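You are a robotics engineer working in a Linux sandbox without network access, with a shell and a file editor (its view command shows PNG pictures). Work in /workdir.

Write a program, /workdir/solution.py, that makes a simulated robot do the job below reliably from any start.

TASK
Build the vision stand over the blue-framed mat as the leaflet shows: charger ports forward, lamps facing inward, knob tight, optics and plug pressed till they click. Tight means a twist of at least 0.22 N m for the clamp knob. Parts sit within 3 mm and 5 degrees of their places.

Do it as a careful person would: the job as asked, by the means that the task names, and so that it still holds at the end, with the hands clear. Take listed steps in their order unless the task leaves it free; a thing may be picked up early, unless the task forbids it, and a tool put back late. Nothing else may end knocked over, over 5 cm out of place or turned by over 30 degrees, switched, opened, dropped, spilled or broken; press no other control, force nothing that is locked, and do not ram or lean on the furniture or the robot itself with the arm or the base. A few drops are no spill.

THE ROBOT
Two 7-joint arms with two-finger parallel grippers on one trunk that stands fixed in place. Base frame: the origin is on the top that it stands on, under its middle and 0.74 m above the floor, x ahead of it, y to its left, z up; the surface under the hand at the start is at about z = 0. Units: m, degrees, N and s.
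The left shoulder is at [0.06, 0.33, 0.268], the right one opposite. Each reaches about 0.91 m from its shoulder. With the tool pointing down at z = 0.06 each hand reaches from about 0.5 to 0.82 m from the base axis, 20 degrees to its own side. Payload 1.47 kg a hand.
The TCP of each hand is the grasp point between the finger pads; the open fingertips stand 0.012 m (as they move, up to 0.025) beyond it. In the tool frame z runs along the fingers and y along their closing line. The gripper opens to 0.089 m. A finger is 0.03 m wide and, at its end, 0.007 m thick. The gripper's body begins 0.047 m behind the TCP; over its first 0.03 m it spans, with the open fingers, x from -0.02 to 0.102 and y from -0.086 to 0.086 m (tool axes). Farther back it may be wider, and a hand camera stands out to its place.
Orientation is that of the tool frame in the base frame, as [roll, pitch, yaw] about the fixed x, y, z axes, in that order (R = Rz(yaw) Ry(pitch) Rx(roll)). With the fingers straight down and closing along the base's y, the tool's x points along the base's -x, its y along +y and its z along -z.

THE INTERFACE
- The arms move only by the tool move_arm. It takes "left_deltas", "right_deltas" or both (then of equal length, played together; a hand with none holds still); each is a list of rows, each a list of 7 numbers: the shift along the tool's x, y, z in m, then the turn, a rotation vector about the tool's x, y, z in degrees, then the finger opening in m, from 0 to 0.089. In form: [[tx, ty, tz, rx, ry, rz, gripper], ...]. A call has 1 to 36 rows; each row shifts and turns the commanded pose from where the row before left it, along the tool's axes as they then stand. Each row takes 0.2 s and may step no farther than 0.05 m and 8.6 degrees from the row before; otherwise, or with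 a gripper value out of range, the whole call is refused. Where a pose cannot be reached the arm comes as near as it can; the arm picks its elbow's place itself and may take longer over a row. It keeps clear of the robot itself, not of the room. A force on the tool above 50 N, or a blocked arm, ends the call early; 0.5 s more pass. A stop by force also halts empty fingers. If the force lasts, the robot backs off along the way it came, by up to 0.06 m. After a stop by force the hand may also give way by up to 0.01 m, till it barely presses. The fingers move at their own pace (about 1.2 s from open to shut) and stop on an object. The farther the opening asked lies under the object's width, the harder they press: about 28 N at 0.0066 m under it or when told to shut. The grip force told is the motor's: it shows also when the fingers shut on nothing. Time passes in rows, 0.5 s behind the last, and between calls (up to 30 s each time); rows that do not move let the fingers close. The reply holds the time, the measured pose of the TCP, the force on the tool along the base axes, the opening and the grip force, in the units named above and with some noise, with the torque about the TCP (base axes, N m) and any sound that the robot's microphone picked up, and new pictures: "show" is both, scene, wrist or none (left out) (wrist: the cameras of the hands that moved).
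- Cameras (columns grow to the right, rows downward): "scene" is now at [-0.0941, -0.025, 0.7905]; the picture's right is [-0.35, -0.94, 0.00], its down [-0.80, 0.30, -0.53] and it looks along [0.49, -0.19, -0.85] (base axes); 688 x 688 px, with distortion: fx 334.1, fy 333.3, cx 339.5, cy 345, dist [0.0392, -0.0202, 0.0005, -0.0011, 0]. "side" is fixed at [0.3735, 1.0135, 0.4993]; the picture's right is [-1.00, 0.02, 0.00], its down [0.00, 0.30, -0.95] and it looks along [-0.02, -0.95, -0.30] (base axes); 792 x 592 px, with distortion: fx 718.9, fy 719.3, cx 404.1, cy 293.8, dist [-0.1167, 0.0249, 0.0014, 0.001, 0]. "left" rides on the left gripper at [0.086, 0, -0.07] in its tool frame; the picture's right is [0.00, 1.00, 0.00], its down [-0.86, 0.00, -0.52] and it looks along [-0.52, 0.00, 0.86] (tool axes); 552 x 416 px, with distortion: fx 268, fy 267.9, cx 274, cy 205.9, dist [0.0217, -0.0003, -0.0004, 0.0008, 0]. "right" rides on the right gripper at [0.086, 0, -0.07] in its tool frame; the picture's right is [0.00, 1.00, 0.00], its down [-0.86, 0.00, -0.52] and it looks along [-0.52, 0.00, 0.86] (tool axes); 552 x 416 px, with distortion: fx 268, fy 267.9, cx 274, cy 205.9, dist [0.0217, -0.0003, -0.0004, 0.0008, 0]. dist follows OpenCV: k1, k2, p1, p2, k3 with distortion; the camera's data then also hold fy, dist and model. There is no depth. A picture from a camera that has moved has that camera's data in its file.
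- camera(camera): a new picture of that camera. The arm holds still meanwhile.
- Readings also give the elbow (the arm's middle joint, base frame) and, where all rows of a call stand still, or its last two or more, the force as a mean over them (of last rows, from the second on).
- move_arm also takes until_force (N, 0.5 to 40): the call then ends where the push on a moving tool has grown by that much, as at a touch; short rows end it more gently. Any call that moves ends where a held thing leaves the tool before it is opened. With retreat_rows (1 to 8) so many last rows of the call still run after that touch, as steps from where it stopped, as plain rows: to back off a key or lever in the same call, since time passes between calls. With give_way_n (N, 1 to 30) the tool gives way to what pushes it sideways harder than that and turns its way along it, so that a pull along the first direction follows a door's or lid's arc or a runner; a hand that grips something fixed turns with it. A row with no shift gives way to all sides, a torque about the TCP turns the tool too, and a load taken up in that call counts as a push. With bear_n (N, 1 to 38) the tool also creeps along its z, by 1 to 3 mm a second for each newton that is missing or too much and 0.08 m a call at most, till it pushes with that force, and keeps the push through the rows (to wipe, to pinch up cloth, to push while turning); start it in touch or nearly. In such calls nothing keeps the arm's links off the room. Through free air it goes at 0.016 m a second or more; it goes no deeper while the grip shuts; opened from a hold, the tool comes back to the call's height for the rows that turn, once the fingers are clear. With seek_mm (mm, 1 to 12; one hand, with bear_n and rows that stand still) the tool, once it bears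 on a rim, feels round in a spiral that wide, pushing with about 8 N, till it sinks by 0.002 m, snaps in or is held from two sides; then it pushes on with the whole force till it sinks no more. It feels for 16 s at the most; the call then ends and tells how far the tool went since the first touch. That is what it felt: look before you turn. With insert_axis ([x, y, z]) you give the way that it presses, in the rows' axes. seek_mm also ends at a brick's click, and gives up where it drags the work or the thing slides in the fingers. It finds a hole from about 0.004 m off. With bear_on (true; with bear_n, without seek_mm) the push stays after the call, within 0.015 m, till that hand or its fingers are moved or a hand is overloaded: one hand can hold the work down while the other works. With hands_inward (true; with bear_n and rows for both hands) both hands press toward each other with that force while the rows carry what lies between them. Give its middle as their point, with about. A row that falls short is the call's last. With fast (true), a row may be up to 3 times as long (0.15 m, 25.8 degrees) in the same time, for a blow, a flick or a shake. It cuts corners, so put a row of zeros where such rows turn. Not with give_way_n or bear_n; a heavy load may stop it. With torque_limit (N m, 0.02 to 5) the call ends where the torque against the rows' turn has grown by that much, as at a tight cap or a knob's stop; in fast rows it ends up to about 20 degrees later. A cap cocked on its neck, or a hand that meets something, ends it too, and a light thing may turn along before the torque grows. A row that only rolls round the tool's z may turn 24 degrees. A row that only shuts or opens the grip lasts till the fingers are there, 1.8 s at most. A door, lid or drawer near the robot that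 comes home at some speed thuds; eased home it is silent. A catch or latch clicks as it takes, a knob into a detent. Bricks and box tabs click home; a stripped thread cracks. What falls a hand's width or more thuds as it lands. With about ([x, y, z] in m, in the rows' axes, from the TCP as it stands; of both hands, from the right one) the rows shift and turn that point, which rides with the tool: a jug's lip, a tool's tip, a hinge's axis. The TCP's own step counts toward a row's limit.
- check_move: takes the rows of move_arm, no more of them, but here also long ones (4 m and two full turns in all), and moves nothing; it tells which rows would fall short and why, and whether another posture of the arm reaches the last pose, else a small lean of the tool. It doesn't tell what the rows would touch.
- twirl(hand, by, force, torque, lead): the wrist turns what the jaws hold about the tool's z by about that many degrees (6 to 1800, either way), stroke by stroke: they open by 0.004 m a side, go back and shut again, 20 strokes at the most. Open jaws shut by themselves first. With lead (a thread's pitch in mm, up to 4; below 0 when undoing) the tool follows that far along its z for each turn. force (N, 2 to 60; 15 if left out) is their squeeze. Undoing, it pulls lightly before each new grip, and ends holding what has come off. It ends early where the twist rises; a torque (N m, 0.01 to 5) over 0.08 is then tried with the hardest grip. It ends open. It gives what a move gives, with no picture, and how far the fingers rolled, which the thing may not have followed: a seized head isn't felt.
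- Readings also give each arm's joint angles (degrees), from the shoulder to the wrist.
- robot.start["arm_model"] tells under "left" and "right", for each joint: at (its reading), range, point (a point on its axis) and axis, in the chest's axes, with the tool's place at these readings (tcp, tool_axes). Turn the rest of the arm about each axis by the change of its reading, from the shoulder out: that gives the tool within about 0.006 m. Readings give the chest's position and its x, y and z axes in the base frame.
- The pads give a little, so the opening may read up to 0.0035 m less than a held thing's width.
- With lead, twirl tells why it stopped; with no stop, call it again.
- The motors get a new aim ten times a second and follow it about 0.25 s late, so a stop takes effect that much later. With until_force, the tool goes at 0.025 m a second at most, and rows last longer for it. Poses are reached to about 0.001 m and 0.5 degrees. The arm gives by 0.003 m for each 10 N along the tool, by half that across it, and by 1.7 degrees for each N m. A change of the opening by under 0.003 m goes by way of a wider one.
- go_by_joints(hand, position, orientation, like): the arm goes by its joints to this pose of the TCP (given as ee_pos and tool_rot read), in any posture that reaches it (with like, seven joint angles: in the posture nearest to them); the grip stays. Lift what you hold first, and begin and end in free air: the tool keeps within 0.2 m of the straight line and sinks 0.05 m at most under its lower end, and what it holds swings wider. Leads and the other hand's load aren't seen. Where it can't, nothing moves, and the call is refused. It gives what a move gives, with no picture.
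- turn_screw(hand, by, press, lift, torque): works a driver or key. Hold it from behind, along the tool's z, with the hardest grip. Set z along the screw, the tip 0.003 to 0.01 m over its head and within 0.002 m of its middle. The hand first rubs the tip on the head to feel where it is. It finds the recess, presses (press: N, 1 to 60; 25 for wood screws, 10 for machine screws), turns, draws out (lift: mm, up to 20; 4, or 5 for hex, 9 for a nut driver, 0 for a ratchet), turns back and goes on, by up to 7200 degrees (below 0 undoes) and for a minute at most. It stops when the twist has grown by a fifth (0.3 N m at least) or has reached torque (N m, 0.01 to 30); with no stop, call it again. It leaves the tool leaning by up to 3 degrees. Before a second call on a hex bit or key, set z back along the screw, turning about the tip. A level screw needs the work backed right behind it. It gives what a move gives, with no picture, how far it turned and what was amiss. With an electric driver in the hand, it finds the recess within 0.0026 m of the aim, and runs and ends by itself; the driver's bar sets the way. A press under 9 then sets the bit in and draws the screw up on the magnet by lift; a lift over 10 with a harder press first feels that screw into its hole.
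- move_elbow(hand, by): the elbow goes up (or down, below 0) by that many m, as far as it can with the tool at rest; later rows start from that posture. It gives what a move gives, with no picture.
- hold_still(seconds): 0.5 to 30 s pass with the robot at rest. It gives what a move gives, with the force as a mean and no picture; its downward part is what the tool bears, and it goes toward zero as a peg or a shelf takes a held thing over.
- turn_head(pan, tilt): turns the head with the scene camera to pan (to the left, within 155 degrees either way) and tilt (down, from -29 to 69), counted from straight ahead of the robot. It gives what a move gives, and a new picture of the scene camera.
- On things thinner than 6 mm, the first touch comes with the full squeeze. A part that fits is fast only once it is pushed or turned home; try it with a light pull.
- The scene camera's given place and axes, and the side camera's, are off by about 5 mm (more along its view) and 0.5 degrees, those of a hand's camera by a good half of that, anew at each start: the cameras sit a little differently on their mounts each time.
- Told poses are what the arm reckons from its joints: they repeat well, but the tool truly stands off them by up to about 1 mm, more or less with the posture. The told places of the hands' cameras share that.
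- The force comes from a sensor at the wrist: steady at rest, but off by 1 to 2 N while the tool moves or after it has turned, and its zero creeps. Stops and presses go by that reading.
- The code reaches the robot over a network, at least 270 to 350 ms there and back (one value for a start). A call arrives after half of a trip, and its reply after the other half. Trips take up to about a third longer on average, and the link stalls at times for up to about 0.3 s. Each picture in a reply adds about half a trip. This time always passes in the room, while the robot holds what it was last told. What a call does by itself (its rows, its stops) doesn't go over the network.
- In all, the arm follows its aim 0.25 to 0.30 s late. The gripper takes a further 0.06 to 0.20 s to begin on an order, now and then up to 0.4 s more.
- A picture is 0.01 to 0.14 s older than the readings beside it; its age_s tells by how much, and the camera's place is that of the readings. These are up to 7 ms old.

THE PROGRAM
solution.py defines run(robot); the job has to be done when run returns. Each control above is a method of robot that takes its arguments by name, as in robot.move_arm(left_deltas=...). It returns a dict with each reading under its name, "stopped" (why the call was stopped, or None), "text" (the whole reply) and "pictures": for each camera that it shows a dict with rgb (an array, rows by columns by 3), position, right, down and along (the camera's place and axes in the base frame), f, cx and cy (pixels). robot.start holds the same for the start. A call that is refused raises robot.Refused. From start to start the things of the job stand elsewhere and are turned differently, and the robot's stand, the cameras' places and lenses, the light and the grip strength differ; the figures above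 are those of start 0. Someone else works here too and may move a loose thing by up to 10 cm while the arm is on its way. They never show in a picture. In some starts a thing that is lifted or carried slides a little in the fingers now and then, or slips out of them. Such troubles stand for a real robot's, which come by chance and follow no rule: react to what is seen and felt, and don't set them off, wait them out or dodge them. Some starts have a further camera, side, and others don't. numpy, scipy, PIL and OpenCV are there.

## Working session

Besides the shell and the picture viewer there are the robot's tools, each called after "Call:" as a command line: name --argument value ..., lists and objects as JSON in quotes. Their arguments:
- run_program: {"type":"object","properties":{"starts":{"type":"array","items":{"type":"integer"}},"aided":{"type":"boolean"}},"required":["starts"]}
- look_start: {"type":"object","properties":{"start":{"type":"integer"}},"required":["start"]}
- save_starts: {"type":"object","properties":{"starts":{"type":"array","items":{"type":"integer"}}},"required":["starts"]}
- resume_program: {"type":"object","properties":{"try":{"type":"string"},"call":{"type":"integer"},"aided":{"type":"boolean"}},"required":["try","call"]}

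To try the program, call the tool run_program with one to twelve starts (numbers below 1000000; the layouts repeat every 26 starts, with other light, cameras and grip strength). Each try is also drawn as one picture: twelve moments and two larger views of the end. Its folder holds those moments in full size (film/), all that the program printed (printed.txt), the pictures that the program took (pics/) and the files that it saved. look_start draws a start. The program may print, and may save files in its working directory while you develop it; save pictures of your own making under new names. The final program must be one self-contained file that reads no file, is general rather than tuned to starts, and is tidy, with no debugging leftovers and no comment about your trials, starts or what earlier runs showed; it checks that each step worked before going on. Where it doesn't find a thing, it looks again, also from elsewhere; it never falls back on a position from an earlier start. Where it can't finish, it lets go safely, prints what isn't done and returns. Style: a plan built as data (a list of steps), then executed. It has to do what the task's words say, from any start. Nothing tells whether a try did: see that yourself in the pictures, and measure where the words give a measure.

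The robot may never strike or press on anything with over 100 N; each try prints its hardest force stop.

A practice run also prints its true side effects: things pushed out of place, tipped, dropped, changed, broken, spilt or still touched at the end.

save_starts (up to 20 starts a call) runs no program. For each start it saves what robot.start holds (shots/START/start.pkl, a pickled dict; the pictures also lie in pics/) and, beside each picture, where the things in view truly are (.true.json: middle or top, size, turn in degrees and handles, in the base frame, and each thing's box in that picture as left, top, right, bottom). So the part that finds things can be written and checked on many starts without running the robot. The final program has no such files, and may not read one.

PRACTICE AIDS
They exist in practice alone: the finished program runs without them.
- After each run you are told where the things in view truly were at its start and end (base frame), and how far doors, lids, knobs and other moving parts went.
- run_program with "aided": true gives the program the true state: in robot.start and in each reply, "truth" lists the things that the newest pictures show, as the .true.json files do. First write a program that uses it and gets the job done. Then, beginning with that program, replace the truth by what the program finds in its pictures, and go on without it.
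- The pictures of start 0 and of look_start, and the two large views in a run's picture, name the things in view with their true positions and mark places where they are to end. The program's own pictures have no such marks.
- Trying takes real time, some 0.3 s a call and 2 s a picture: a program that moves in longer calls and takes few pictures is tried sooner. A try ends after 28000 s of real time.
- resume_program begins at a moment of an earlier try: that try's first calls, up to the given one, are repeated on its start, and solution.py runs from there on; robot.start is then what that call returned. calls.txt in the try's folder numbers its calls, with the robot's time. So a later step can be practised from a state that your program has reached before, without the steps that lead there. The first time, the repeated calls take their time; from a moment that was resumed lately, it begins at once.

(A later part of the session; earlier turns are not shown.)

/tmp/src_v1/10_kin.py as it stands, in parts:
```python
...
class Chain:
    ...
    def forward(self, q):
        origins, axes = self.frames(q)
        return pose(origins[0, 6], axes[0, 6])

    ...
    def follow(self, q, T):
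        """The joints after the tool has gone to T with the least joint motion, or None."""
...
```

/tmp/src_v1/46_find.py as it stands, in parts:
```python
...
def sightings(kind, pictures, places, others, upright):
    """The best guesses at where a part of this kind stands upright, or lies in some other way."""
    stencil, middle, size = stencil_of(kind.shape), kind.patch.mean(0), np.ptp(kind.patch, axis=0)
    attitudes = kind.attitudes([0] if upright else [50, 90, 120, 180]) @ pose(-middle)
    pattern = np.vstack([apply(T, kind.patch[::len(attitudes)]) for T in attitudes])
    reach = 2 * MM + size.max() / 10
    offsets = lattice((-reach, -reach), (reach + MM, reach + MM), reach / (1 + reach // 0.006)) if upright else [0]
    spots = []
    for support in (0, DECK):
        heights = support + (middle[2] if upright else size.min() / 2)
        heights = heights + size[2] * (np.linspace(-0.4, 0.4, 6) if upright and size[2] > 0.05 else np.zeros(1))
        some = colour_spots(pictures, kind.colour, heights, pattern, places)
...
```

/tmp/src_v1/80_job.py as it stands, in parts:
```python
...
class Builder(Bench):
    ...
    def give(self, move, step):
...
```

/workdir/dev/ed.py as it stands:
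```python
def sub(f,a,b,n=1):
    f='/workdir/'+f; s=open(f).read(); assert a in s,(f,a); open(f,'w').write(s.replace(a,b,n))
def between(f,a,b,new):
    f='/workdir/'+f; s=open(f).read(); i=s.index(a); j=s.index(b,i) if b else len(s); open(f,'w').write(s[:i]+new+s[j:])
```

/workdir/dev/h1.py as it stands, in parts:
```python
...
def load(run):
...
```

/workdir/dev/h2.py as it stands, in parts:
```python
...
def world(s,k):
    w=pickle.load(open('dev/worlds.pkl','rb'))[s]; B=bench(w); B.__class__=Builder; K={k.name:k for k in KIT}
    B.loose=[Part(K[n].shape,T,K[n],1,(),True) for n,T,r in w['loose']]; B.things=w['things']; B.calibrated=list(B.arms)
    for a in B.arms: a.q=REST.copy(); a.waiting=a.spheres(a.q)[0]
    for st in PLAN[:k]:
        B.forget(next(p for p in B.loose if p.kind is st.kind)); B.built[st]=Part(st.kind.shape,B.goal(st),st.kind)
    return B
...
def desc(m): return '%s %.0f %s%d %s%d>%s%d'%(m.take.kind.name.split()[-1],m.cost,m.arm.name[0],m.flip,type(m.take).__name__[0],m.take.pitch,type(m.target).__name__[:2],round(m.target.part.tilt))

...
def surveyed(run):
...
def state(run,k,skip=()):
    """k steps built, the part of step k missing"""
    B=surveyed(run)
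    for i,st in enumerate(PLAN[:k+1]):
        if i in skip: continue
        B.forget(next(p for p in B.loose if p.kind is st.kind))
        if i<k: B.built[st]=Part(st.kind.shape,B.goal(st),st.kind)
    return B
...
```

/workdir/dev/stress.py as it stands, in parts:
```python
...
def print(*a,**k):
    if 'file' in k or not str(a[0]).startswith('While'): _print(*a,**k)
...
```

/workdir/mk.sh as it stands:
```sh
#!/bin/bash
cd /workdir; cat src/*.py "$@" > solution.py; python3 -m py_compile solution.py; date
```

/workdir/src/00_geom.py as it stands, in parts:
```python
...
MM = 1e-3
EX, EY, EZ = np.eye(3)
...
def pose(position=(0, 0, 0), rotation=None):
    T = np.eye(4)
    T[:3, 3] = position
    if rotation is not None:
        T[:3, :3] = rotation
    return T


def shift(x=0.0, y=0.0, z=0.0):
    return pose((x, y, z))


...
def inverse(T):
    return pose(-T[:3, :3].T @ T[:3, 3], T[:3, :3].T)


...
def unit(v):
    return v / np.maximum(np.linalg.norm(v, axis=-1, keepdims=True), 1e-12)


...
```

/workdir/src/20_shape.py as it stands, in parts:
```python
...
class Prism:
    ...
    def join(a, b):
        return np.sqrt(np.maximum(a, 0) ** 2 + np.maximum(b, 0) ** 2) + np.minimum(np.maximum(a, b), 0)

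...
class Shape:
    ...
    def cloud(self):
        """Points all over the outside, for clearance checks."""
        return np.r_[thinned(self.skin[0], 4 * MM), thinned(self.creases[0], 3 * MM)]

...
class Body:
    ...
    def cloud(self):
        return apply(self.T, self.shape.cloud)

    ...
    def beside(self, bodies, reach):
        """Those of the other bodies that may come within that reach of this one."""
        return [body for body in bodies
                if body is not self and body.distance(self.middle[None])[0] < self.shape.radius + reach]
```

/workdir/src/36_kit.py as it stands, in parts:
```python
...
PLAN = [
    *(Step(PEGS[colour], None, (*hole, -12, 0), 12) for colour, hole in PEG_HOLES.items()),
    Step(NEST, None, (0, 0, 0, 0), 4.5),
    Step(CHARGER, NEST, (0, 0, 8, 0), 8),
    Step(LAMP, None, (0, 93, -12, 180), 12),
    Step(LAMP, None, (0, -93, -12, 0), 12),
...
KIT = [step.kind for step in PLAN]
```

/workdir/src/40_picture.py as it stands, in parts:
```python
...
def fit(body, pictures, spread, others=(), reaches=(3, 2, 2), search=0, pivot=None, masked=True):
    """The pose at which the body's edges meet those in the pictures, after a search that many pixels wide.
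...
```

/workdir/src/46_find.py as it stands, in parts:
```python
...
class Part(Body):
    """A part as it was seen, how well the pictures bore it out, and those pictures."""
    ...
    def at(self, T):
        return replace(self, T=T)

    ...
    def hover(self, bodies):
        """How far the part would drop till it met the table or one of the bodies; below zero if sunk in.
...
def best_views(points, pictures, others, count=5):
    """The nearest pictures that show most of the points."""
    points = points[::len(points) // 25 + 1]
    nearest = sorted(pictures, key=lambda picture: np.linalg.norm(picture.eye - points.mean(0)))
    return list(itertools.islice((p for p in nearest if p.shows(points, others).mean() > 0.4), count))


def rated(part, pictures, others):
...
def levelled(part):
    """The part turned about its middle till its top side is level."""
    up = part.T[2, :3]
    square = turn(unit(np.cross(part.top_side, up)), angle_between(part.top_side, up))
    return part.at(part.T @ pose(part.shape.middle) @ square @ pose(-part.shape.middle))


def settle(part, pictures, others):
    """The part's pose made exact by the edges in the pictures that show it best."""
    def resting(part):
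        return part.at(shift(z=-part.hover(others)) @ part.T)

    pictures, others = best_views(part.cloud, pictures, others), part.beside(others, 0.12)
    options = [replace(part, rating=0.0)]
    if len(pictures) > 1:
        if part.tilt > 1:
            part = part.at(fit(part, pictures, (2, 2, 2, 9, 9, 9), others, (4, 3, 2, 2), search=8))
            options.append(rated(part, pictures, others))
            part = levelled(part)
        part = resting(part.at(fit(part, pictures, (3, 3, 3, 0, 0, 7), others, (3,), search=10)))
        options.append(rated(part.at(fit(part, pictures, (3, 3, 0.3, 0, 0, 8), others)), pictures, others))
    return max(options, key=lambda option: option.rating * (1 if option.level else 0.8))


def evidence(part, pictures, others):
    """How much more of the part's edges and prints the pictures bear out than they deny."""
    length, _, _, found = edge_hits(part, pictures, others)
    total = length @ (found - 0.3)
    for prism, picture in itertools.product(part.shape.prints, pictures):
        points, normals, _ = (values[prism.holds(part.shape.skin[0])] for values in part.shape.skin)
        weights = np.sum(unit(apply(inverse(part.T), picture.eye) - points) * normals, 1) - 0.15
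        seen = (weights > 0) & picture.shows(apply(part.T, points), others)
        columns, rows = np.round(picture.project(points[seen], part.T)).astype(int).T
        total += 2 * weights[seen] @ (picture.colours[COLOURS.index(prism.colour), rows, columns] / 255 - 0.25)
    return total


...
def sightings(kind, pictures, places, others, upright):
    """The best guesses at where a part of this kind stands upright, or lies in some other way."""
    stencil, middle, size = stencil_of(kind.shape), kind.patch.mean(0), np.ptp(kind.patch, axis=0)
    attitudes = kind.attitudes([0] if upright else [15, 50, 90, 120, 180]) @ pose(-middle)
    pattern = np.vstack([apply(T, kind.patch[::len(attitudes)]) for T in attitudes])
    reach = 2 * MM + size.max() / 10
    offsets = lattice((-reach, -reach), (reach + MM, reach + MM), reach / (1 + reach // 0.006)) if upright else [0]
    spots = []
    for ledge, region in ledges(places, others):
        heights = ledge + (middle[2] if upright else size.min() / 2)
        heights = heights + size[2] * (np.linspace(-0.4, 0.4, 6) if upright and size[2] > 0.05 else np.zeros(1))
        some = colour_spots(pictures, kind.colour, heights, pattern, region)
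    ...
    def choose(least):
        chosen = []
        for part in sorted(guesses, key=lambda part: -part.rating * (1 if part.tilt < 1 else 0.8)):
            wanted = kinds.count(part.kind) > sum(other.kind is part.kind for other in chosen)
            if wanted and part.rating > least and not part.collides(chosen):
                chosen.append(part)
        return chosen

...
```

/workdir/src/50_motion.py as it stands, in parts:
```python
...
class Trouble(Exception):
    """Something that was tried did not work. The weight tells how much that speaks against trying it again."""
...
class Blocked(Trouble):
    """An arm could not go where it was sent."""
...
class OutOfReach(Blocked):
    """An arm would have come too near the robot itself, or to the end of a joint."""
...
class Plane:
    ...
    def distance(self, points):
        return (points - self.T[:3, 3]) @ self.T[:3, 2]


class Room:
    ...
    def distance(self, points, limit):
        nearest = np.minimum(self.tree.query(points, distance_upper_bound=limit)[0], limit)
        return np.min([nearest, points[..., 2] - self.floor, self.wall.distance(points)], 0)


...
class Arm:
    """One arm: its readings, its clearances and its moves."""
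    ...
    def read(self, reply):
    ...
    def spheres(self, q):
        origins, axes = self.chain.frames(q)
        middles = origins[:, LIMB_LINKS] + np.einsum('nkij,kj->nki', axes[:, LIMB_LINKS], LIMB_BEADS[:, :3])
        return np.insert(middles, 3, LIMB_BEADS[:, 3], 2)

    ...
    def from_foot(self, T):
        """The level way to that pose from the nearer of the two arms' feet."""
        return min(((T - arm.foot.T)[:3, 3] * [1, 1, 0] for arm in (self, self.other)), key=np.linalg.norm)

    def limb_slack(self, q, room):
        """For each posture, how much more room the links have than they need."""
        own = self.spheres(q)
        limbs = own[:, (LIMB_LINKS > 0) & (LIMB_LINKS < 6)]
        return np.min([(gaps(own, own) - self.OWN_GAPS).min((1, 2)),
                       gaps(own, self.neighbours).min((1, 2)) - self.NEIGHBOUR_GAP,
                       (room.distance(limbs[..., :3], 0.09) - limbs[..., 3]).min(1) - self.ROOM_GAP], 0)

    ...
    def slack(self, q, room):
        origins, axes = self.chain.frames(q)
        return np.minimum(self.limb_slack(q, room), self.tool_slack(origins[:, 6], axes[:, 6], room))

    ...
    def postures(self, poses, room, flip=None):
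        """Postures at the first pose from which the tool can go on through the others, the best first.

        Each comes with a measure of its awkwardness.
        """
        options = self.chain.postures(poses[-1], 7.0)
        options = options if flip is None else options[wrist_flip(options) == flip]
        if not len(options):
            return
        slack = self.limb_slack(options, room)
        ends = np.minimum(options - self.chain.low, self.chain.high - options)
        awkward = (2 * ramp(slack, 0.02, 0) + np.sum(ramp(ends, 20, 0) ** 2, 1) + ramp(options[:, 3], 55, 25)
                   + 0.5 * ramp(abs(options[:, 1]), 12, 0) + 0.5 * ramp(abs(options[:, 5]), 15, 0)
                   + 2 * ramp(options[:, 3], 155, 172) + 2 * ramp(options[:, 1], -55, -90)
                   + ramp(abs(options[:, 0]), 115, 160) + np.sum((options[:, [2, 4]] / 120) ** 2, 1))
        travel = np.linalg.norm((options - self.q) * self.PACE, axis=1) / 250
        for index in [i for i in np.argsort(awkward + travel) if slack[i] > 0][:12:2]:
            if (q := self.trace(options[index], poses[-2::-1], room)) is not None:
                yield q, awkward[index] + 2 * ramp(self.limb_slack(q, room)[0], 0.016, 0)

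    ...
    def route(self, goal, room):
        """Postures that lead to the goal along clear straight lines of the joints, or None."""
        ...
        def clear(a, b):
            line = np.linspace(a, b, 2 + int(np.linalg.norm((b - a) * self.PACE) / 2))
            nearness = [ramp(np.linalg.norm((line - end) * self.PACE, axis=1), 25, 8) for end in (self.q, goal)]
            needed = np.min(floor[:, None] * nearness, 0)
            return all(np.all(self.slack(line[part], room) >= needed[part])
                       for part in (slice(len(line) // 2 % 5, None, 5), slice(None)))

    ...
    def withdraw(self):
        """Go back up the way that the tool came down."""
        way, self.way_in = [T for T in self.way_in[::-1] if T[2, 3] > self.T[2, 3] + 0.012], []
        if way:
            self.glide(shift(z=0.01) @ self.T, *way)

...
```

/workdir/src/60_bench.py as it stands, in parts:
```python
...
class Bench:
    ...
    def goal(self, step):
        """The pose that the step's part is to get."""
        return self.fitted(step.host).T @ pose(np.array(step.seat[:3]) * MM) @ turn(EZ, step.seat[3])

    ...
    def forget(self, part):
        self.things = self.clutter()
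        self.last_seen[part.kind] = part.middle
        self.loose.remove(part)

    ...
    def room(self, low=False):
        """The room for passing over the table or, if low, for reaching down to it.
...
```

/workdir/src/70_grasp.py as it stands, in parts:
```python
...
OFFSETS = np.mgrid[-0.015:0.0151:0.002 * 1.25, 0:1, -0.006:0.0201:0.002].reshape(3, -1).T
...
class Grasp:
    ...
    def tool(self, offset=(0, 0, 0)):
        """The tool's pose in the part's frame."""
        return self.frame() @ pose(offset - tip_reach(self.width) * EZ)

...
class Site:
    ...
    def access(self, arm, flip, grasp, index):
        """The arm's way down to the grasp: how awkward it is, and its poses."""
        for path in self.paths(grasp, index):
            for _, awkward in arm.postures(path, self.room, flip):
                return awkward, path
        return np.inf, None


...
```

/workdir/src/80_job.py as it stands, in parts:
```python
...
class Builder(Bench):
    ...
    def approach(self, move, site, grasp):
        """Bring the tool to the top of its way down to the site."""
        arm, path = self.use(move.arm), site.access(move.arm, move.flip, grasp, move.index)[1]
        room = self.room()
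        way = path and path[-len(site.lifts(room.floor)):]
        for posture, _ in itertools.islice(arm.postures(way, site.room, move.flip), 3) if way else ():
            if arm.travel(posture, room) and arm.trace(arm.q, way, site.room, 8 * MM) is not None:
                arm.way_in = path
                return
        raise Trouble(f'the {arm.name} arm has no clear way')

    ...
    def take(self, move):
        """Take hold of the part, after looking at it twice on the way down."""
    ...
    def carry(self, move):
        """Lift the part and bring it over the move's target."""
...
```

View /workdir/pics/a.png

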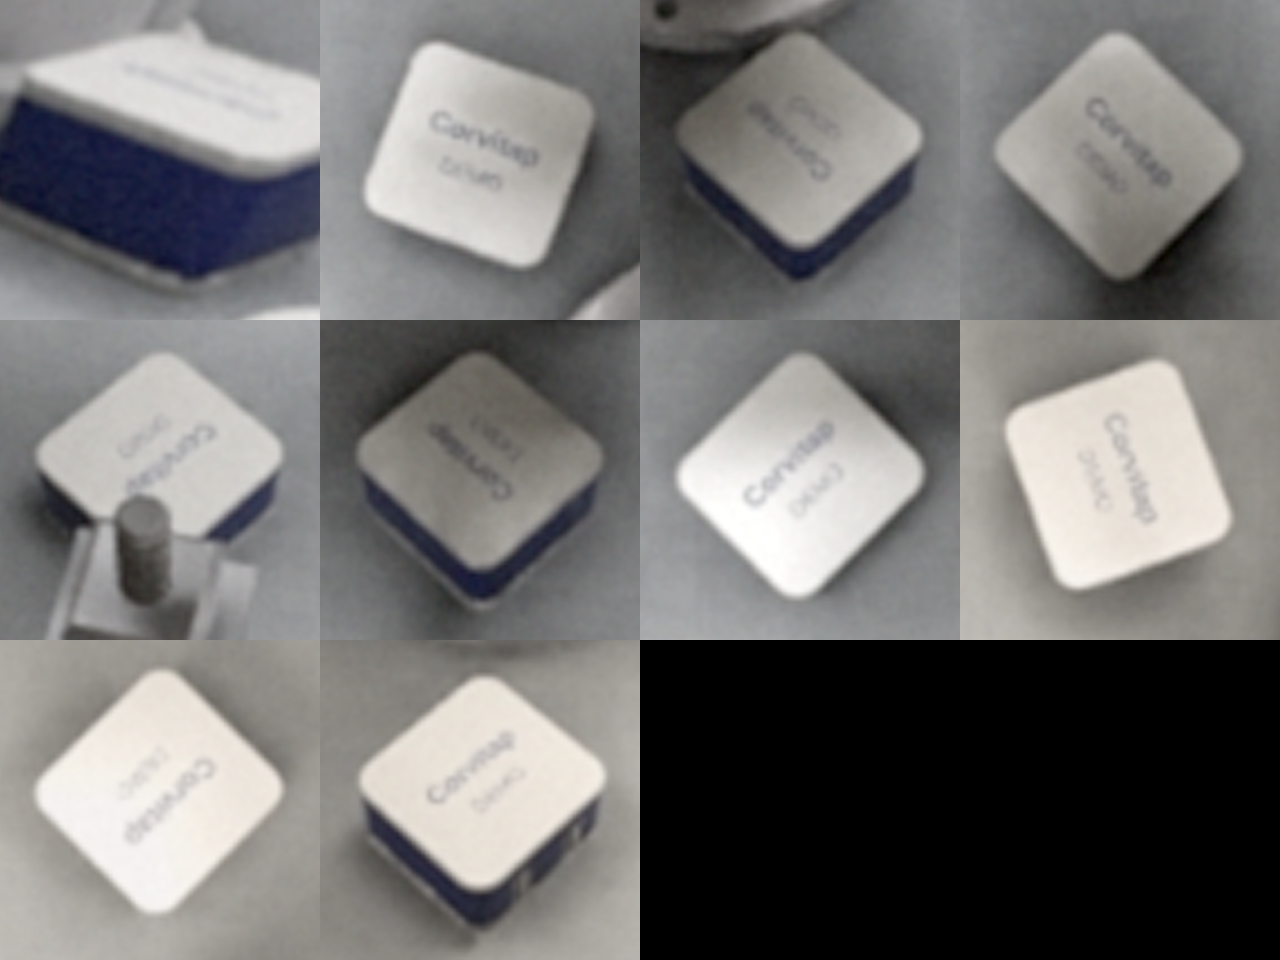

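```bash
cd /workdir && export OMP_NUM_THREADS=1 OPENBLAS_NUM_THREADS=1 && python3 - <<'EOF'
exec(open('dev/ed.py').read())
F='src/46_find.py'
between(F,'def settle(part','def evidence','''def settle(part, pictures, others):
    """The part's pose made exact by the edges in the pictures that show it best."""
    def leaning(part):
        return rated(part.at(fit(part, pictures, (2, 2, 2, 9, 9, 9), others, (4, 3, 2, 2), search=8)), pictures, others)

    def resting(part):
        part = part.at(fit(part, pictures, (3, 3, 3, 0, 0, 7), others, (3,), search=10))
        part = part.at(shift(z=-part.hover(others)) @ part.T)
        return rated(part.at(fit(part, pictures, (3, 3, 0.3, 0, 0, 8), others)), pictures, others)

    pictures, others = best_views(part.cloud, pictures, others), part.beside(others, 0.12)
    if len(pictures) < 2:
        return replace(part, rating=0.0)
    if part.tilt > 1:
        options = [part := leaning(part), resting(levelled(part))]
    else:
        options = [part := resting(part)]
        if 0.15 < part.rating < 0.5 and any(body.distance(part.cloud).min() < 2 * MM for body in others):
            options.append(leaning(part))
    return max(options, key=lambda option: option.rating * (1 if option.level else 0.8))


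''')
sub(F,'[15, 50, 90, 120, 180]','[50, 90, 120, 180]')
EOF
cat dev/mont.py | head; cat dev/t_drop.py; ls dev; cat > /tmp/t7.py <<'EOF'
exec(open('dev/h2.py').read())
H=pickle.load(open('/tmp/hard.pkl','rb'))
for (run,k),T in H.items():
    B=state(run,k); kind=PLAN[k].kind; p=Part(kind.shape,T,kind,.6,(),True); B.loose.append(p); B.set_aside.update(KIT)
    t=time.time()
    try: m=B.choose(PLAN[k],[])
    except Trouble as e: print(run,e,time.time()-t); continue
    path=m.source.access(m.arm,m.flip,m.take,m.index)[1]
    print(run,desc(m),round(time.time()-t),[(lambda r:r and len(r))(m.arm.route(q,B.room())) for q,_ in itertools.islice(m.arm.postures(path,m.source.room,m.flip),3)])
EOF
python3 /tmp/t7.py
```

```text
import sys,numpy as np,cv2
def mont(ims,cols,path,scale=1.0,flip=False):
    ims=[cv2.resize(np.ascontiguousarray(i[::-1,::-1] if flip else i),None,fx=scale,fy=scale,interpolation=cv2.INTER_CUBIC if scale>1 else cv2.INTER_AREA) for i in ims]
    h=max(i.shape[0] for i in ims); w=max(i.shape[1] for i in ims)
    rows=(len(ims)+cols-1)//cols
    W=np.zeros((rows*h,cols*w,3),np.uint8)
    for k,i in enumerate(ims):
        if i.ndim==2: i=np.dstack([i]*3)
        W[(k//cols)*h:(k//cols)*h+i.shape[0],(k%cols)*w:(k%cols)*w+i.shape[1]]=i
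    cv2.imwrite(path,W[:,:,::-1])
exec(open('dev/h2.py').read())
for seed in eval(sys.argv[1]):
    s,B,st,q=dropped(seed); out=[]; t0=time.time(); ok=False
    B.locate=lambda kind:max((p for p in B.loose if p.kind is kind),key=lambda p:p.rating)
    for _ in range(7):
        try: m=B.choose(st,[])
        except Trouble as e: break
        out.append(desc(m)); p=m.source.part; B.forget(p)
        if isinstance(m.target,Seat): ok=True; break
        B.loose.append(m.target.part); B.set_aside[p.kind]+=1
    print('ok  ' if ok else 'FAIL',seed,s,st.kind.name,round(q.tilt),np.round(apply(inverse(B.plate.T),q.middle)*1e3).astype(int),'%.0fs'%(time.time()-t0),' | '.join(out),flush=True)
base0.py
drops.py
e1.py
e10.py
e11.py
e12.py
e13.py
e14.py
e15.py
e16.py
e17.py
e18.py
e2.py
e3.py
e4.py
e5.py
e6.py
e7.py
e8.py
e9.py
ed.py
h0.py
h1.py
h2.py
held.py
kin0.py
mkheld.py
mkstudy.py
mkworld.py
mont.py
pf.py
pic0.py
prof.py
rs.py
seeks.py
sounds.py
spy.py
stress.py
t_as.py
t_c2.py
t_c3.py
t_c4.py
t_cal.py
t_cl.py
t_col.py
t_cu.py
t_drop.py
t_find.py
t_fing.py
t_gr.py
t_leaf.py
t_leaf2.py
t_leaf3.py
t_m.py
t_meas.py
t_n.py
t_or.py
t_pl.py
t_plate.py
t_ref.py
t_sph.py
t_sv.py
t_top.py
worlds.pkl
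x0.py
029_start2 peg 38 r1 G180>Sp180 31 [1, 1, 1]
029_start3 peg 29 r0 P50>Sp90 9 [1, 1, 1]
029_start3 light 10 l0 G45>Se0 6 [None, None, None]
```

```bash
cd /workdir && export OMP_NUM_THREADS=1 OPENBLAS_NUM_THREADS=1 && sed -i 's/B.locate=lambda kind:max((p for p in B.loose if p.kind is kind)/B.locate=lambda st:max((p for p in B.loose if p.kind is st.kind)/' dev/t_drop.py && cat > /tmp/t8.py <<'EOF'
exec(open('dev/h2.py').read())
H=pickle.load(open('/tmp/hard.pkl','rb'))
(run,k),T=list(H.items())[2]
B=state(run,k); kind=PLAN[k].kind; p=Part(kind.shape,T,kind,.6,(),True); B.loose.append(p)
m=B.choose(PLAN[k],[]); a=m.arm; R=B.room()
path=m.source.access(m.arm,m.flip,m.take,m.index)[1]; q=next(a.postures(path,m.source.room,m.flip))[0]
print(path[0],q,a.limb_slack(q,R)*1e3,a.slack(q,R)*1e3)
T=a.chain.forward(q)
for way in (unit(a.from_foot(T)),EZ,EX,unit(EX+EZ),-T[:3,2]):
    print(way,[(lambda e:e is not None and (round(a.limb_slack(e,R)[0]*1e3),round(a.slack(e,R)[0]*1e3)))(a.chain.follow(q,pose(d*way)@T)) for d in (.02,.04,.07,.1,.15)])
EOF
python3 /tmp/t8.py; cat dev/mkworld.py; python3 -c "
import pickle; print(list(pickle.load(open('dev/worlds.pkl','rb'))))"; cat lay.py | head -20; cat dev/t_gr.py | head -40
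```

```text
[[-0.85 -0.08  0.52 -0.05]
 [-0.07  1.    0.04 -0.18]
 [-0.52  0.   -0.85  0.14]
 [ 0.    0.    0.    1.  ]] [-10.92 -57.89 104.31  98.88  26.16  72.36 -86.53] [15.57] [15.57]
[-0.6  0.8  0. ] [(26, 16), (26, 16), (26, 16), (26, 16), (26, 16)]
[0. 0. 1.] [(11, 11), (7, 7), (1, 1), (-5, -5), (-15, -15)]
[1. 0. 0.] [(4, 4), (-7, -7), (-25, -25), (-44, -44), (-75, -75)]
[0.71 0.   0.71] [(4, 4), (-6, -6), (-23, -23), (-39, -39), (-64, -64)]
[-0.52 -0.04  0.85] [(17, 16), (19, 16), (22, 16), (24, 16), (26, 16)]
exec(open('dev/h1.py').read())
W={}
for f in glob.glob('/tmp/found*.pkl'):
    s=f[10:-4]; r=glob.glob(f'runs/013_start{s}')+glob.glob(f'runs/012_start{s}')
    if not r: continue
    D=load(r[0]); B=bench(D)
    W[int(s)]=dict(plate=D['plate'],start=int(s),things=find_clutter(D['pics'],B.table_points()),loose=pickle.load(open(f,'rb')))
pickle.dump(W,open('dev/worlds.pkl','wb')); print({s:len(w['loose']) for s,w in W.items()})
[14, 4, 20, 6, 17, 5, 0, 2, 22, 12, 1, 7, 9]
import json,glob,pickle
import numpy as np
def truth(s):
    out=[]
    for f in glob.glob(f'shots/{s}/pics/*.true.json'):
        for t in json.load(open(f))['things']:
            if not any(o['name']==t['name'] and o['centre']==t['centre'] for o in out): out.append(t)
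    return out
if __name__=='__main__':
    import collections
    D=collections.defaultdict(list)
    for s in range(26):
        T=truth(s)
        d=pickle.load(open(f'shots/{s}/start.pkl','rb'))
        print(s,len(T),d['left_ee_pos'],d['right_ee_pos'],d['head pan, tilt'],[ (t['name'],t['tilt']) for t in T if t.get('tilt',0)])
        for t in T: D[t['name']].append(t['centre']+[t['yaw']]+t['size'])
    for k,v in D.items():
        v=np.array(v); print(k,len(v),v.min(0),v.max(0))
exec(open('dev/h1.py').read())
K={k.name:k for k in KIT}
log=lambda *a:None
for s in sys.argv[2:]:
    D=load(f'runs/013_start{s}' if s!='2' else 'runs/012_start2'); B=bench(D); B.__class__=Builder; P=B.table_points()
    B.loose=[Part(K[n].shape,T,K[n],1,(),True) for n,T,r in pickle.load(open(f'/tmp/found{s}.pkl','rb'))]
    B.things=find_clutter(D['pics'],P); B.calibrated=list(B.arms)
    for a in B.arms: a.q=REST.copy(); a.waiting=a.spheres(a.q)[0]
    for st in PLAN[:int(sys.argv[1])]:
      for _ in range(4):
        t0=time.time()
        try: m=B.choose(st,[])
        except Trouble as e: print(s,e,'%.1fs'%(time.time()-t0)); m=None; break
        p=m.source.part
        if m.cost>4.5 or time.time()-t0>8: print(s,p.kind.name,round(p.tilt),'%.1fs'%(time.time()-t0),'%.1f'%m.cost,m.arm.name,m.flip,type(m.take).__name__,m.take.pitch,m.give.azimuth,OFFSETS[m.index][::2]*1e3,m.source.opening(m.take,m.index),type(m.target).__name__,getattr(m.target,'lift',None),round(m.target.part.tilt),flush=True)
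        B.forget(p)
        if isinstance(m.target,Seat): break
        B.loose.append(m.target.part); B.set_aside[p.kind]+=1
      B.built[st]=Part(st.kind.shape,B.goal(st),st.kind)
```

```bash
cd /workdir && export OMP_NUM_THREADS=1 OPENBLAS_NUM_THREADS=1 && python3 - <<'EOF'
exec(open('dev/ed.py').read())
F='src/50_motion.py'
sub(F,'''        slack = self.limb_slack(options, room)
        ends =''','''        x, y = self.spheres(options)[..., :2].T
        behind_mast = np.any((x < 0) & (abs(y) < 0.04), 0)
        slack = np.where(behind_mast, 0, self.limb_slack(options, room))
        ends =''')
sub('src/80_job.py','''raise Trouble(f'the {arm.name} arm has no clear way')''','''raise Blocked(f'the {arm.name} arm has no clear way')''')
EOF
cat > dev/t_route.py <<'EOF'
exec(open('dev/h2.py').read())
Z=[]
def swing(a,q):
    line=np.linspace(a.q,q,12)
    if a.load: Z.extend(a.load.at(a.chain.forward(x)@a.load.T).cloud[:,2].min() for x in line)
    a.q=q; a.told=a.chain.forward(q)
def glide(a,*poses,**k):
    for T in poses:
        q=a.chain.follow(a.q,T)
        if q is None: raise OutOfReach('x')
        a.q=q; a.told=T
Arm.swing,Arm.glide,Arm.feel=swing,glide,glide
for s in sys.argv[2:]:
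    B=surveyed(s) if '_' in s else world(int(s),0); out=[]; t0=time.time()
    for a in B.arms: a.told=a.chain.forward(a.q)
    B.locate=lambda st:max((p for p in B.loose if p.kind is st.kind),key=lambda p:p.rating)
    for st in PLAN[:int(sys.argv[1])]:
        failed=[]; B.set_aside.clear()
        for _ in range(8):
            m=B.choose(st,failed); a=m.arm; p=m.source.part; Z.clear()
            try:
                B.approach(m,m.source,m.take); a.glide(*a.way_in); a.width=m.take.width; B.forget(p)
                a.load=replace(p,T=inverse(m.give.tool(OFFSETS[m.index]))); B.carry(m); a.glide(*[T for T in a.way_in if T[2,3]<a.T[2,3]]); a.load=None; a.withdraw()
            except Trouble as e:
                out.append('\n   !! %s %s load=%s\n'%(desc(m),e,bool(a.load))); failed.append((a,m.start,5)); a.load=None
                if p not in B.loose: B.loose.append(p)
                continue
            out.append('%s%s:%d/%d'%(p.kind.name.split()[-1][:4],'' if isinstance(m.target,Seat) else '*',len(Z)//12,max(Z)*100))
            if isinstance(m.target,Seat): break
            B.loose.append(m.target.part); B.set_aside[p.kind]+=1
        B.built[st]=Part(st.kind.shape,B.goal(st),st.kind)
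    print(s,' '.join(out),'%.0fs'%(time.time()-t0),flush=True)
EOF
python3 dev/t_route.py 8 14 4 20 6 17 5 029_start3 029_start13 > /tmp/o0 2>&1 & python3 dev/t_route.py 8 0 2 22 12 1 7 9 > /tmp/o1 2>&1; wait; cat /tmp/o0 /tmp/o1
```

```text
14 peg*:4/20 peg:5/20 peg:1/12 peg*:3/19 
   !! peg 12 r0 G60>Se0 the right arm has no clear way load=False
 peg:4/17 peg:2/10 nest:1/14 char:1/10 lamp:1/10 lamp:2/23 84s
4 peg:1/12 peg:1/10 peg*:1/16 peg:1/10 peg:1/10 nest:4/22 char:3/21 lamp:1/10 lamp:1/12 30s
20 peg:3/17 peg:2/14 peg:1/10 peg:4/22 nest:1/11 char:1/12 lamp:1/10 lamp:1/10 80s
6 peg:1/10 peg:2/14 lamp*:1/10 peg*:1/10 peg:5/31 peg:1/10 nest:1/10 char*:1/10 char:1/10 lamp:2/14 lamp:1/12 60s
17 peg*:1/10 peg:4/19 peg:2/14 peg:1/10 peg:4/20 nest:1/9 char:1/12 lamp:1/11 lamp:1/10 25s
5 peg:1/10 peg:1/10 peg*:1/10 peg:1/10 peg*:1/13 peg:1/10 nest:1/9 char:1/10 lamp:1/12 lamp*:2/14 lamp:1/10 47s
029_start3 peg:1/10 peg:1/10 peg:1/14 peg:1/10 nest:1/9 char:1/10 lamp:1/10 lamp:1/11 6s
029_start13 peg*:4/16 peg:2/13 peg:1/12 peg:1/13 peg:1/10 nest:2/13 char:1/10 lamp:1/10 lamp:1/11 27s
0 peg:2/14 peg:1/10 peg:1/12 peg:3/15 nest:1/10 char:1/10 lamp:1/10 lamp:1/10 24s
2 peg:1/10 peg*:4/20 peg:1/12 peg:1/10 peg*:4/20 
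   !! peg 12 r0 G60>Se0 the right arm has no clear way load=False
 peg*:2/12 peg:2/23 nest:1/10 char:1/14 lamp:1/10 lamp:1/10 85s
22 peg:1/10 peg:2/20 peg*:2/21 peg:2/13 peg:1/10 nest:3/20 char:1/11 lamp:1/10 lamp:3/18 27s
12 peg:1/11 peg:1/10 peg:1/10 peg:1/10 nest:1/9 char:1/10 lamp:1/12 lamp:1/13 20s
1 peg*:1/10 peg:2/23 peg:1/10 peg:1/13 peg:4/20 nest:3/10 char:2/14 lamp:1/11 lamp:1/13 46s
7 peg:1/12 peg:1/10 peg:1/10 peg:1/9 nest:4/21 char:4/20 lamp:1/10 lamp*:1/11 
   !! lamp 10 r-1 G-45>Se0 the right arm has no clear way load=False
 
   !! lamp 11 r1 G60>Se0 x load=False
 
   !! lamp 15 r-1 G-45>Se0 the right arm has no clear way load=False
 
   !! lamp 15 l0 G75>Sp90 the left arm has no clear way load=False
 
   !! lamp 22 r1 G60>Sp0 the right arm has no clear way load=False
 
   !! lamp 25 r0 G-110>Sp90 the right arm has no clear way load=False
 
   !! lamp 29 r1 G90>Sp90 the right arm has no clear way load=False
 117s
9 peg:1/10 peg:2/21 peg:1/14 peg:1/10 nest*:3/18 nest:1/10 char:1/10 lamp:1/11 lamp*:5/29 lamp:5/28 57s
```

```bash
cd /workdir && export OMP_NUM_THREADS=1 OPENBLAS_NUM_THREADS=1 && cat > /tmp/dbg.py <<'EOF'
_r=Arm.route
def route(a,goal,room):
    r=_r(a,goal,room)
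    if r is None: print('   none',a.name,np.round(a.q),np.round(a.T[:3,3]*1e3),np.round(goal),np.round(a.chain.forward(goal)[:3,3]*1e3),np.round(a.limb_slack(np.array([a.q,goal]),room)*1e3),np.round(a.slack(np.array([a.q,goal]),room)*1e3))
    return r
Arm.route=route
EOF
sed "s#^Z=\[\]#Z=[]; exec(open('/tmp/dbg.py').read())#" dev/t_route.py > /tmp/t9.py; python3 /tmp/t9.py 8 7 > /tmp/o0 2>&1 & python3 /tmp/t9.py 4 14 2 > /tmp/o1 2>&1; wait; grep -h none /tmp/o0 /tmp/o1 | sed 's/  */ /g; s/\.//g'
```

```text
 none right [-115 -30 0 125 0 85 0] [ -76 -623 349] [-129 63 -125 151 -171 -53 -119] [ 64 -129 228] [26 26] [16 16]
 none right [-115 -30 0 125 0 85 0] [ -76 -623 349] [-128 62 -124 150 -172 -53 -117] [ 64 -129 228] [26 26] [16 16]
 none right [-115 -30 0 125 0 85 0] [ -76 -623 349] [-133 69 -126 151 -164 -55 -129] [ 64 -129 228] [26 26] [16 16]
 none right [ -68 -6 -149 167 121 -36 170] [ 67 -127 51] [-127 61 -124 150 -173 -53 -115] [ 64 -129 228] [-48 26] [-154 16]
 none right [ -68 -6 -149 167 121 -36 170] [ 67 -127 51] [-130 65 -125 151 -169 -54 -122] [ 64 -129 228] [-48 26] [-154 16]
 none right [ -68 -6 -149 167 121 -36 170] [ 67 -127 51] [-133 69 -126 151 -164 -55 -129] [ 64 -129 228] [-48 26] [-154 16]
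 none right [ -68 -6 -149 167 121 -36 170] [ 67 -127 51] [-115 -30 0 125 0 85 0] [ -76 -623 349] [-48 26] [-154 16]
 none right [ -68 -6 -149 167 121 -36 170] [ 67 -127 51] [-115 -30 0 125 0 85 0] [ -76 -623 349] [-48 26] [-154 16]
 none right [ -68 -6 -149 167 121 -36 170] [ 67 -127 51] [-166 -45 -44 156 131 -89 149] [ 67 -127 231] [-48 26] [-154 16]
 none right [ -68 -6 -149 167 121 -36 170] [ 67 -127 51] [-174 -39 -39 155 133 -84 144] [ 67 -127 231] [-48 26] [-154 16]
 none right [ -68 -6 -149 167 121 -36 170] [ 67 -127 51] [ 42 -43 22 149 23 91 22] [ 85 -116 231] [-48 26] [-154 16]
 none right [ -68 -6 -149 167 121 -36 170] [ 67 -127 51] [ 27 -48 32 148 29 96 14] [ 85 -116 231] [-48 26] [-154 16]
 none right [ -68 -6 -149 167 121 -36 170] [ 67 -127 51] [-24 90 128 146 -37 106 103] [ 85 -116 231] [-48 14] [-154 14]
 none right [ -68 -6 -149 167 121 -36 170] [ 67 -127 51] [-171 -70 -50 146 134 -94 133] [ 78 -120 228] [-48 26] [-154 16]
 none right [ -68 -6 -149 167 121 -36 170] [ 67 -127 51] [-171 -70 -50 145 134 -93 133] [ 78 -120 228] [-48 26] [-154 16]
```

```bash
cd /workdir && cat > dev/quiet.py <<'EOF'

_print=print
def print(*a,**k):
    if 'file' in k or not str(a[0]).startswith('While'): _print(*a,**k)
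ATTEMPTS=14
EOF
./mk.sh dev/spy.py dev/quiet.py; df -h /workdir | tail -1; du -sh runs
```

```text
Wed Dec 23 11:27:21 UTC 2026
/dev/vda        252G   11G   72G  13% /
8.3G	runs
```

Call:
run_program --starts '[10,11,12,15,16,18]' --aided true

```text
start 10: the program ran to its end; ended at 1608 s after 591 calls; force stops 0; side effects: none; picture: runs/030_start10/film.png
truly, at the start (base frame, m): corner peg middle [0.155, -0.006, 0.015], turned -28.0 degrees; corner peg middle [0.34, 0.164, 0.015], turned 83.0 degrees; corner peg middle [0.493, 0.125, 0.015], turned 49.0 degrees; corner peg middle [0.156, -0.052, 0.015], turned -145.0 degrees; side lamp middle [0.411, 0.165, 0.032], turned -105.0 degrees; side lamp middle [0.513, -0.057, 0.032], turned -5.0 degrees; part nest middle [0.247, -0.288, 0.008], turned -163.0 degrees; demo charger middle [0.277, -0.37, 0.015], turned 1.0 degrees; column middle [0.21, -0.401, 0.085], turned -134.0 degrees; camera arm middle [0.571, -0.388, 0.01], turned 105.0 degrees; clamp collar middle [0.489, 0.168, 0.005], turned -10.0 degrees; clamp knob middle [0.483, 0.04, 0.011], turned -91.0 degrees; ring light middle [0.194, -0.168, 0.014], turned -82.0 degrees; lens middle [0.422, -0.305, 0.021], turned 15.0 degrees; camera middle [0.116, -0.14, 0.019], turned 101.0 degrees; radio plug middle [0.116, 0.128, 0.018], turned 82.0 degrees
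truly, at the end (base frame, m): corner peg middle [0.273, -0.043, 0.019], turned 93.0 degrees; corner peg middle [0.273, -0.167, 0.019], turned 15.0 degrees; corner peg middle [0.397, -0.043, 0.019], turned 164.0 degrees; corner peg middle [0.397, -0.167, 0.019], turned -144.0 degrees; side lamp middle [0.335, -0.198, 0.036], turned 90.0 degrees; side lamp middle [0.335, -0.012, 0.036], turned -90.0 degrees; part nest middle [0.335, -0.105, 0.024], turned 91.0 degrees; demo charger middle [0.335, -0.105, 0.039], turned -89.0 degrees; column middle [0.447, -0.105, 0.101], turned -90.0 degrees; camera arm middle [0.384, -0.105, 0.155], turned -90.0 degrees; clamp collar middle [0.447, -0.104, 0.17], turned 124.0 degrees; clamp knob middle [0.447, -0.105, 0.186], turned -125.0 degrees; ring light middle [0.334, -0.105, 0.155], turned 5.0 degrees; lens middle [0.334, -0.105, 0.167], turned 65.0 degrees; camera middle [0.334, -0.105, 0.201], turned -133.0 degrees; radio plug middle [0.333, -0.105, 0.229], turned 5.0 degrees
The vision stand is built.
1460 1174 cpu 159 MB 459 11:52:39

start 11: the program ran to its end; ended at 2294 s after 834 calls; force stops 0; side effects: none; picture: runs/030_start11/film.png
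truly, at the start (base frame, m): corner peg middle [0.125, 0.125, 0.015], turned -3.0 degrees; corner peg middle [0.467, 0.122, 0.015], turned 138.0 degrees; corner peg middle [0.172, 0.1, 0.015], turned -72.0 degrees; corner peg middle [0.183, -0.228, 0.015], turned 78.0 degrees; side lamp middle [0.15, -0.041, 0.032], turned 98.0 degrees; side lamp middle [0.202, -0.001, 0.032], turned -2.0 degrees; part nest middle [0.079, -0.126, 0.008], turned -54.0 degrees; demo charger middle [0.376, -0.363, 0.015], turned -58.0 degrees; column middle [0.502, -0.132, 0.085], turned -54.0 degrees; camera arm middle [0.444, -0.28, 0.01], turned -90.0 degrees; clamp collar middle [0.142, 0.182, 0.005], turned -162.0 degrees; clamp knob middle [0.541, 0.178, 0.011], turned -68.0 degrees; ring light middle [0.247, -0.263, 0.014], turned 80.0 degrees; lens middle [0.19, -0.352, 0.021], turned -40.0 degrees; camera middle [0.52, -0.372, 0.019], turned 1.0 degrees; radio plug middle [0.122, 0.004, 0.018], turned 119.0 degrees
truly, at the end (base frame, m): corner peg middle [0.273, -0.043, 0.019], turned -56.0 degrees; corner peg middle [0.273, -0.167, 0.019], turned 141.0 degrees; corner peg middle [0.397, -0.043, 0.019], turned 50.0 degrees; corner peg middle [0.397, -0.167, 0.019], turned -138.0 degrees; side lamp middle [0.335, -0.012, 0.036], turned -90.0 degrees; side lamp middle [0.335, -0.198, 0.036], turned 90.0 degrees; part nest middle [0.335, -0.105, 0.024], turned -90.0 degrees; demo charger middle [0.335, -0.105, 0.039], turned -90.0 degrees; column middle [0.447, -0.105, 0.101], turned -180.0 degrees; camera arm middle [0.384, -0.105, 0.155], turned -89.0 degrees; clamp collar middle [0.447, -0.104, 0.17], turned -179.0 degrees; clamp knob middle [0.447, -0.105, 0.186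], turned 83.0 degrees; ring light middle [0.334, -0.106, 0.155], turned -69.0 degrees; lens middle [0.334, -0.106, 0.167], turned 175.0 degrees; camera middle [0.333, -0.106, 0.201], turned -78.0 degrees; radio plug middle [0.333, -0.106, 0.228], turned -33.0 degrees
The vision stand is built.
2072 1583 cpu 347 MB 542 12:03:14

start 12: the program ran to its end; ended at 1750 s after 633 calls; force stops 0; side effects: none; picture: runs/030_start12/film.png
truly, at the start (base frame, m): corner peg middle [0.497, 0.11, 0.015], turned 166.0 degrees; corner peg middle [0.394, 0.151, 0.015], turned -142.0 degrees; corner peg middle [0.118, -0.201, 0.015], turned -143.0 degrees; corner peg middle [0.187, -0.08, 0.015], turned 141.0 degrees; side lamp middle [0.444, 0.029, 0.018], turned 33.0 degrees; side lamp middle [0.137, 0.015, 0.032], turned 122.0 degrees; part nest middle [0.195, -0.183, 0.008], turned 177.0 degrees; demo charger middle [0.241, -0.386, 0.015], turned -162.0 degrees; column middle [0.405, -0.419, 0.085], turned 89.0 degrees; camera arm middle [0.444, -0.28, 0.01], turned -90.0 degrees; clamp collar middle [0.264, 0.15, 0.005], turned -114.0 degrees; clamp knob middle [0.5, 0.013, 0.011], turned 152.0 degrees; ring light middle [0.253, -0.288, 0.014], turned -55.0 degrees; lens middle [0.405, -0.365, 0.021], turned 162.0 degrees; camera middle [0.477, -0.386, 0.019], turned 112.0 degrees; radio plug middle [0.229, -0.07, 0.018], turned 70.0 degrees
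truly, at the end (base frame, m): corner peg middle [0.273, -0.043, 0.019], turned -162.0 degrees; corner peg middle [0.273, -0.167, 0.019], turned -117.0 degrees; corner peg middle [0.397, -0.043, 0.019], turned -78.0 degrees; corner peg middle [0.397, -0.167, 0.019], turned 48.0 degrees; side lamp middle [0.335, -0.198, 0.036], turned 90.0 degrees; side lamp middle [0.335, -0.012, 0.036], turned -90.0 degrees; part nest middle [0.335, -0.105, 0.024], turned -90.0 degrees; demo charger middle [0.335, -0.105, 0.039], turned -90.0 degrees; column middle [0.447, -0.105, 0.101], turned 90.0 degrees; camera arm middle [0.384, -0.105, 0.155], turned -90.0 degrees; clamp collar middle [0.447, -0.106, 0.17], turned -27.0 degrees; clamp knob middle [0.447, -0.105, 0.186], turned -108.0 degrees; ring light middle [0.334, -0.105, 0.155], turned 71.0 degrees; lens middle [0.334, -0.105, 0.167], turned 55.0 degrees; camera middle [0.334, -0.105, 0.201], turned 53.0 degrees; radio plug middle [0.334, -0.105, 0.229], turned -33.0 degrees
The vision stand is built.
1626 1269 cpu 223 MB 476 11:55:25

start 15: the program ran to its end; ended at 2015 s after 710 calls; force stops 0; side effects: none; picture: runs/030_start15/film.png
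truly, at the start (base frame, m): corner peg middle [0.55, 0.251, 0.015], turned -81.0 degrees; corner peg middle [0.497, -0.007, 0.015], turned -133.0 degrees; corner peg middle [0.255, 0.205, 0.008], turned 6.0 degrees; corner peg middle [0.132, -0.052, 0.015], turned 95.0 degrees; side lamp middle [0.066, 0.07, 0.032], turned -77.0 degrees; side lamp middle [0.319, 0.068, 0.032], turned 156.0 degrees; part nest middle [0.129, -0.2, 0.008], turned -29.0 degrees; demo charger middle [0.173, -0.324, 0.015], turned 126.0 degrees; column middle [0.517, -0.343, 0.085], turned -84.0 degrees; camera arm middle [0.411, -0.215, 0.01], turned 82.0 degrees; clamp collar middle [0.128, 0.106, 0.005], turned 74.0 degrees; clamp knob middle [0.495, 0.118, 0.011], turned -153.0 degrees; ring light middle [0.331, -0.313, 0.014], turned -111.0 degrees; lens middle [0.58, -0.344, 0.021], turned 128.0 degrees; camera middle [0.197, -0.07, 0.019], turned 88.0 degrees; radio plug middle [0.564, 0.184, 0.018], turned -94.0 degrees
truly, at the end (base frame, m): corner peg middle [0.273, 0.007, 0.019], turned -46.0 degrees; corner peg middle [0.273, -0.117, 0.019], turned -113.0 degrees; corner peg middle [0.397, 0.007, 0.019], turned -34.0 degrees; corner peg middle [0.397, -0.117, 0.019], turned 126.0 degrees; side lamp middle [0.335, -0.148, 0.036], turned 90.0 degrees; side lamp middle [0.335, 0.038, 0.036], turned -90.0 degrees; part nest middle [0.335, -0.055, 0.024], turned -90.0 degrees; demo charger middle [0.336, -0.055, 0.039], turned -90.0 degrees; column middle [0.447, -0.055, 0.101], turned -90.0 degrees; camera arm middle [0.384, -0.055, 0.155], turned -90.0 degrees; clamp collar middle [0.447, -0.055, 0.17], turned -17.0 degrees; clamp knob middle [0.447, -0.055, 0.186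], turned 121.0 degrees; ring light middle [0.334, -0.055, 0.154], turned 162.0 degrees; lens middle [0.334, -0.055, 0.167], turned -22.0 degrees; camera middle [0.333, -0.055, 0.201], turned 6.0 degrees; radio plug middle [0.333, -0.055, 0.228], turned -16.0 degrees
The vision stand is built.
1829 1463 cpu 217 MB 502 11:58:45

start 16: the program ran to its end; ended at 1614 s after 555 calls; force stops 0; side effects: none; picture: runs/030_start16/film.png
truly, at the start (base frame, m): corner peg middle [0.145, -0.102, 0.015], turned 39.0 degrees; corner peg middle [0.361, -0.037, 0.015], turned -126.0 degrees; corner peg middle [0.414, -0.023, 0.015], turned -86.0 degrees; corner peg middle [0.131, -0.148, 0.015], turned -49.0 degrees; side lamp middle [0.109, -0.208, 0.032], turned -42.0 degrees; side lamp middle [0.117, -0.055, 0.032], turned -89.0 degrees; part nest middle [0.145, -0.463, 0.008], turned -74.0 degrees; demo charger middle [0.305, -0.496, 0.015], turned 46.0 degrees; column middle [0.414, -0.619, 0.085], turned -178.0 degrees; camera arm middle [0.444, -0.48, 0.01], turned -90.0 degrees; clamp collar middle [0.498, -0.243, 0.005], turned -157.0 degrees; clamp knob middle [0.487, -0.059, 0.011], turned 120.0 degrees; ring light middle [0.03, -0.551, 0.014], turned 110.0 degrees; lens middle [0.442, -0.553, 0.021], turned 113.0 degrees; camera middle [0.336, -0.583, 0.019], turned 24.0 degrees; radio plug middle [0.163, -0.29, 0.018], turned 71.0 degrees
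truly, at the end (base frame, m): corner peg middle [0.273, -0.243, 0.019], turned 22.0 degrees; corner peg middle [0.273, -0.367, 0.019], turned -11.0 degrees; corner peg middle [0.397, -0.243, 0.019], turned 9.0 degrees; corner peg middle [0.397, -0.367, 0.019], turned 82.0 degrees; side lamp middle [0.335, -0.398, 0.036], turned 90.0 degrees; side lamp middle [0.335, -0.212, 0.036], turned -90.0 degrees; part nest middle [0.335, -0.305, 0.024], turned 91.0 degrees; demo charger middle [0.335, -0.305, 0.039], turned -89.0 degrees; column middle [0.448, -0.305, 0.101], turned -180.0 degrees; camera arm middle [0.384, -0.306, 0.155], turned -89.0 degrees; clamp collar middle [0.447, -0.306, 0.17], turned -121.0 degrees; clamp knob middle [0.447, -0.306, 0.186], turned 102.0 degrees; ring light middle [0.334, -0.307, 0.155], turned 65.0 degrees; lens middle [0.334, -0.307, 0.167], turned 73.0 degrees; camera middle [0.334, -0.307, 0.201], turned -84.0 degrees; radio plug middle [0.334, -0.307, 0.228], turned 72.0 degrees
The vision stand is built.
1538 1156 cpu 247 MB 471 11:54:18

start 18: the program ran to its end; ended at 1800 s after 644 calls; force stops 0; side effects: none; picture: runs/030_start18/film.png
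truly, at the start (base frame, m): corner peg middle [0.165, -0.225, 0.015], turned -6.0 degrees; corner peg middle [0.202, -0.244, 0.008], turned -88.0 degrees; corner peg middle [0.147, -0.097, 0.015], turned 101.0 degrees; corner peg middle [0.509, -0.218, 0.015], turned 156.0 degrees; side lamp middle [0.098, -0.211, 0.032], turned 52.0 degrees; side lamp middle [0.481, -0.467, 0.032], turned 128.0 degrees; part nest middle [0.194, -0.516, 0.008], turned -158.0 degrees; demo charger middle [0.234, -0.622, 0.015], turned -176.0 degrees; column middle [0.432, -0.524, 0.085], turned 178.0 degrees; camera arm middle [0.556, -0.553, 0.01], turned 87.0 degrees; clamp collar middle [0.15, -0.05, 0.005], turned 77.0 degrees; clamp knob middle [0.493, -0.103, 0.011], turned 49.0 degrees; ring light middle [0.318, -0.498, 0.014], turned 1.0 degrees; lens middle [0.203, -0.415, 0.021], turned 87.0 degrees; camera middle [0.074, -0.452, 0.019], turned -167.0 degrees; radio plug middle [0.51, -0.309, 0.018], turned 98.0 degrees
truly, at the end (base frame, m): corner peg middle [0.273, -0.243, 0.019], turned -113.0 degrees; corner peg middle [0.273, -0.367, 0.019], turned -121.0 degrees; corner peg middle [0.397, -0.243, 0.019], turned -169.0 degrees; corner peg middle [0.397, -0.367, 0.019], turned 139.0 degrees; side lamp middle [0.335, -0.212, 0.036], turned -90.0 degrees; side lamp middle [0.335, -0.398, 0.036], turned 91.0 degrees; part nest middle [0.335, -0.305, 0.024], turned -89.0 degrees; demo charger middle [0.336, -0.305, 0.039], turned -89.0 degrees; column middle [0.447, -0.305, 0.101], turned 90.0 degrees; camera arm middle [0.384, -0.305, 0.155], turned -90.0 degrees; clamp collar middle [0.447, -0.306, 0.17], turned 62.0 degrees; clamp knob middle [0.447, -0.305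, 0.186], turned 9.0 degrees; ring light middle [0.334, -0.305, 0.155], turned 9.0 degrees; lens middle [0.334, -0.305, 0.167], turned -28.0 degrees; camera middle [0.334, -0.305, 0.201], turned -37.0 degrees; radio plug middle [0.333, -0.305, 0.228], turned 40.0 degrees
The vision stand is built.
1699 1325 cpu 257 MB 527 11:56:35
```

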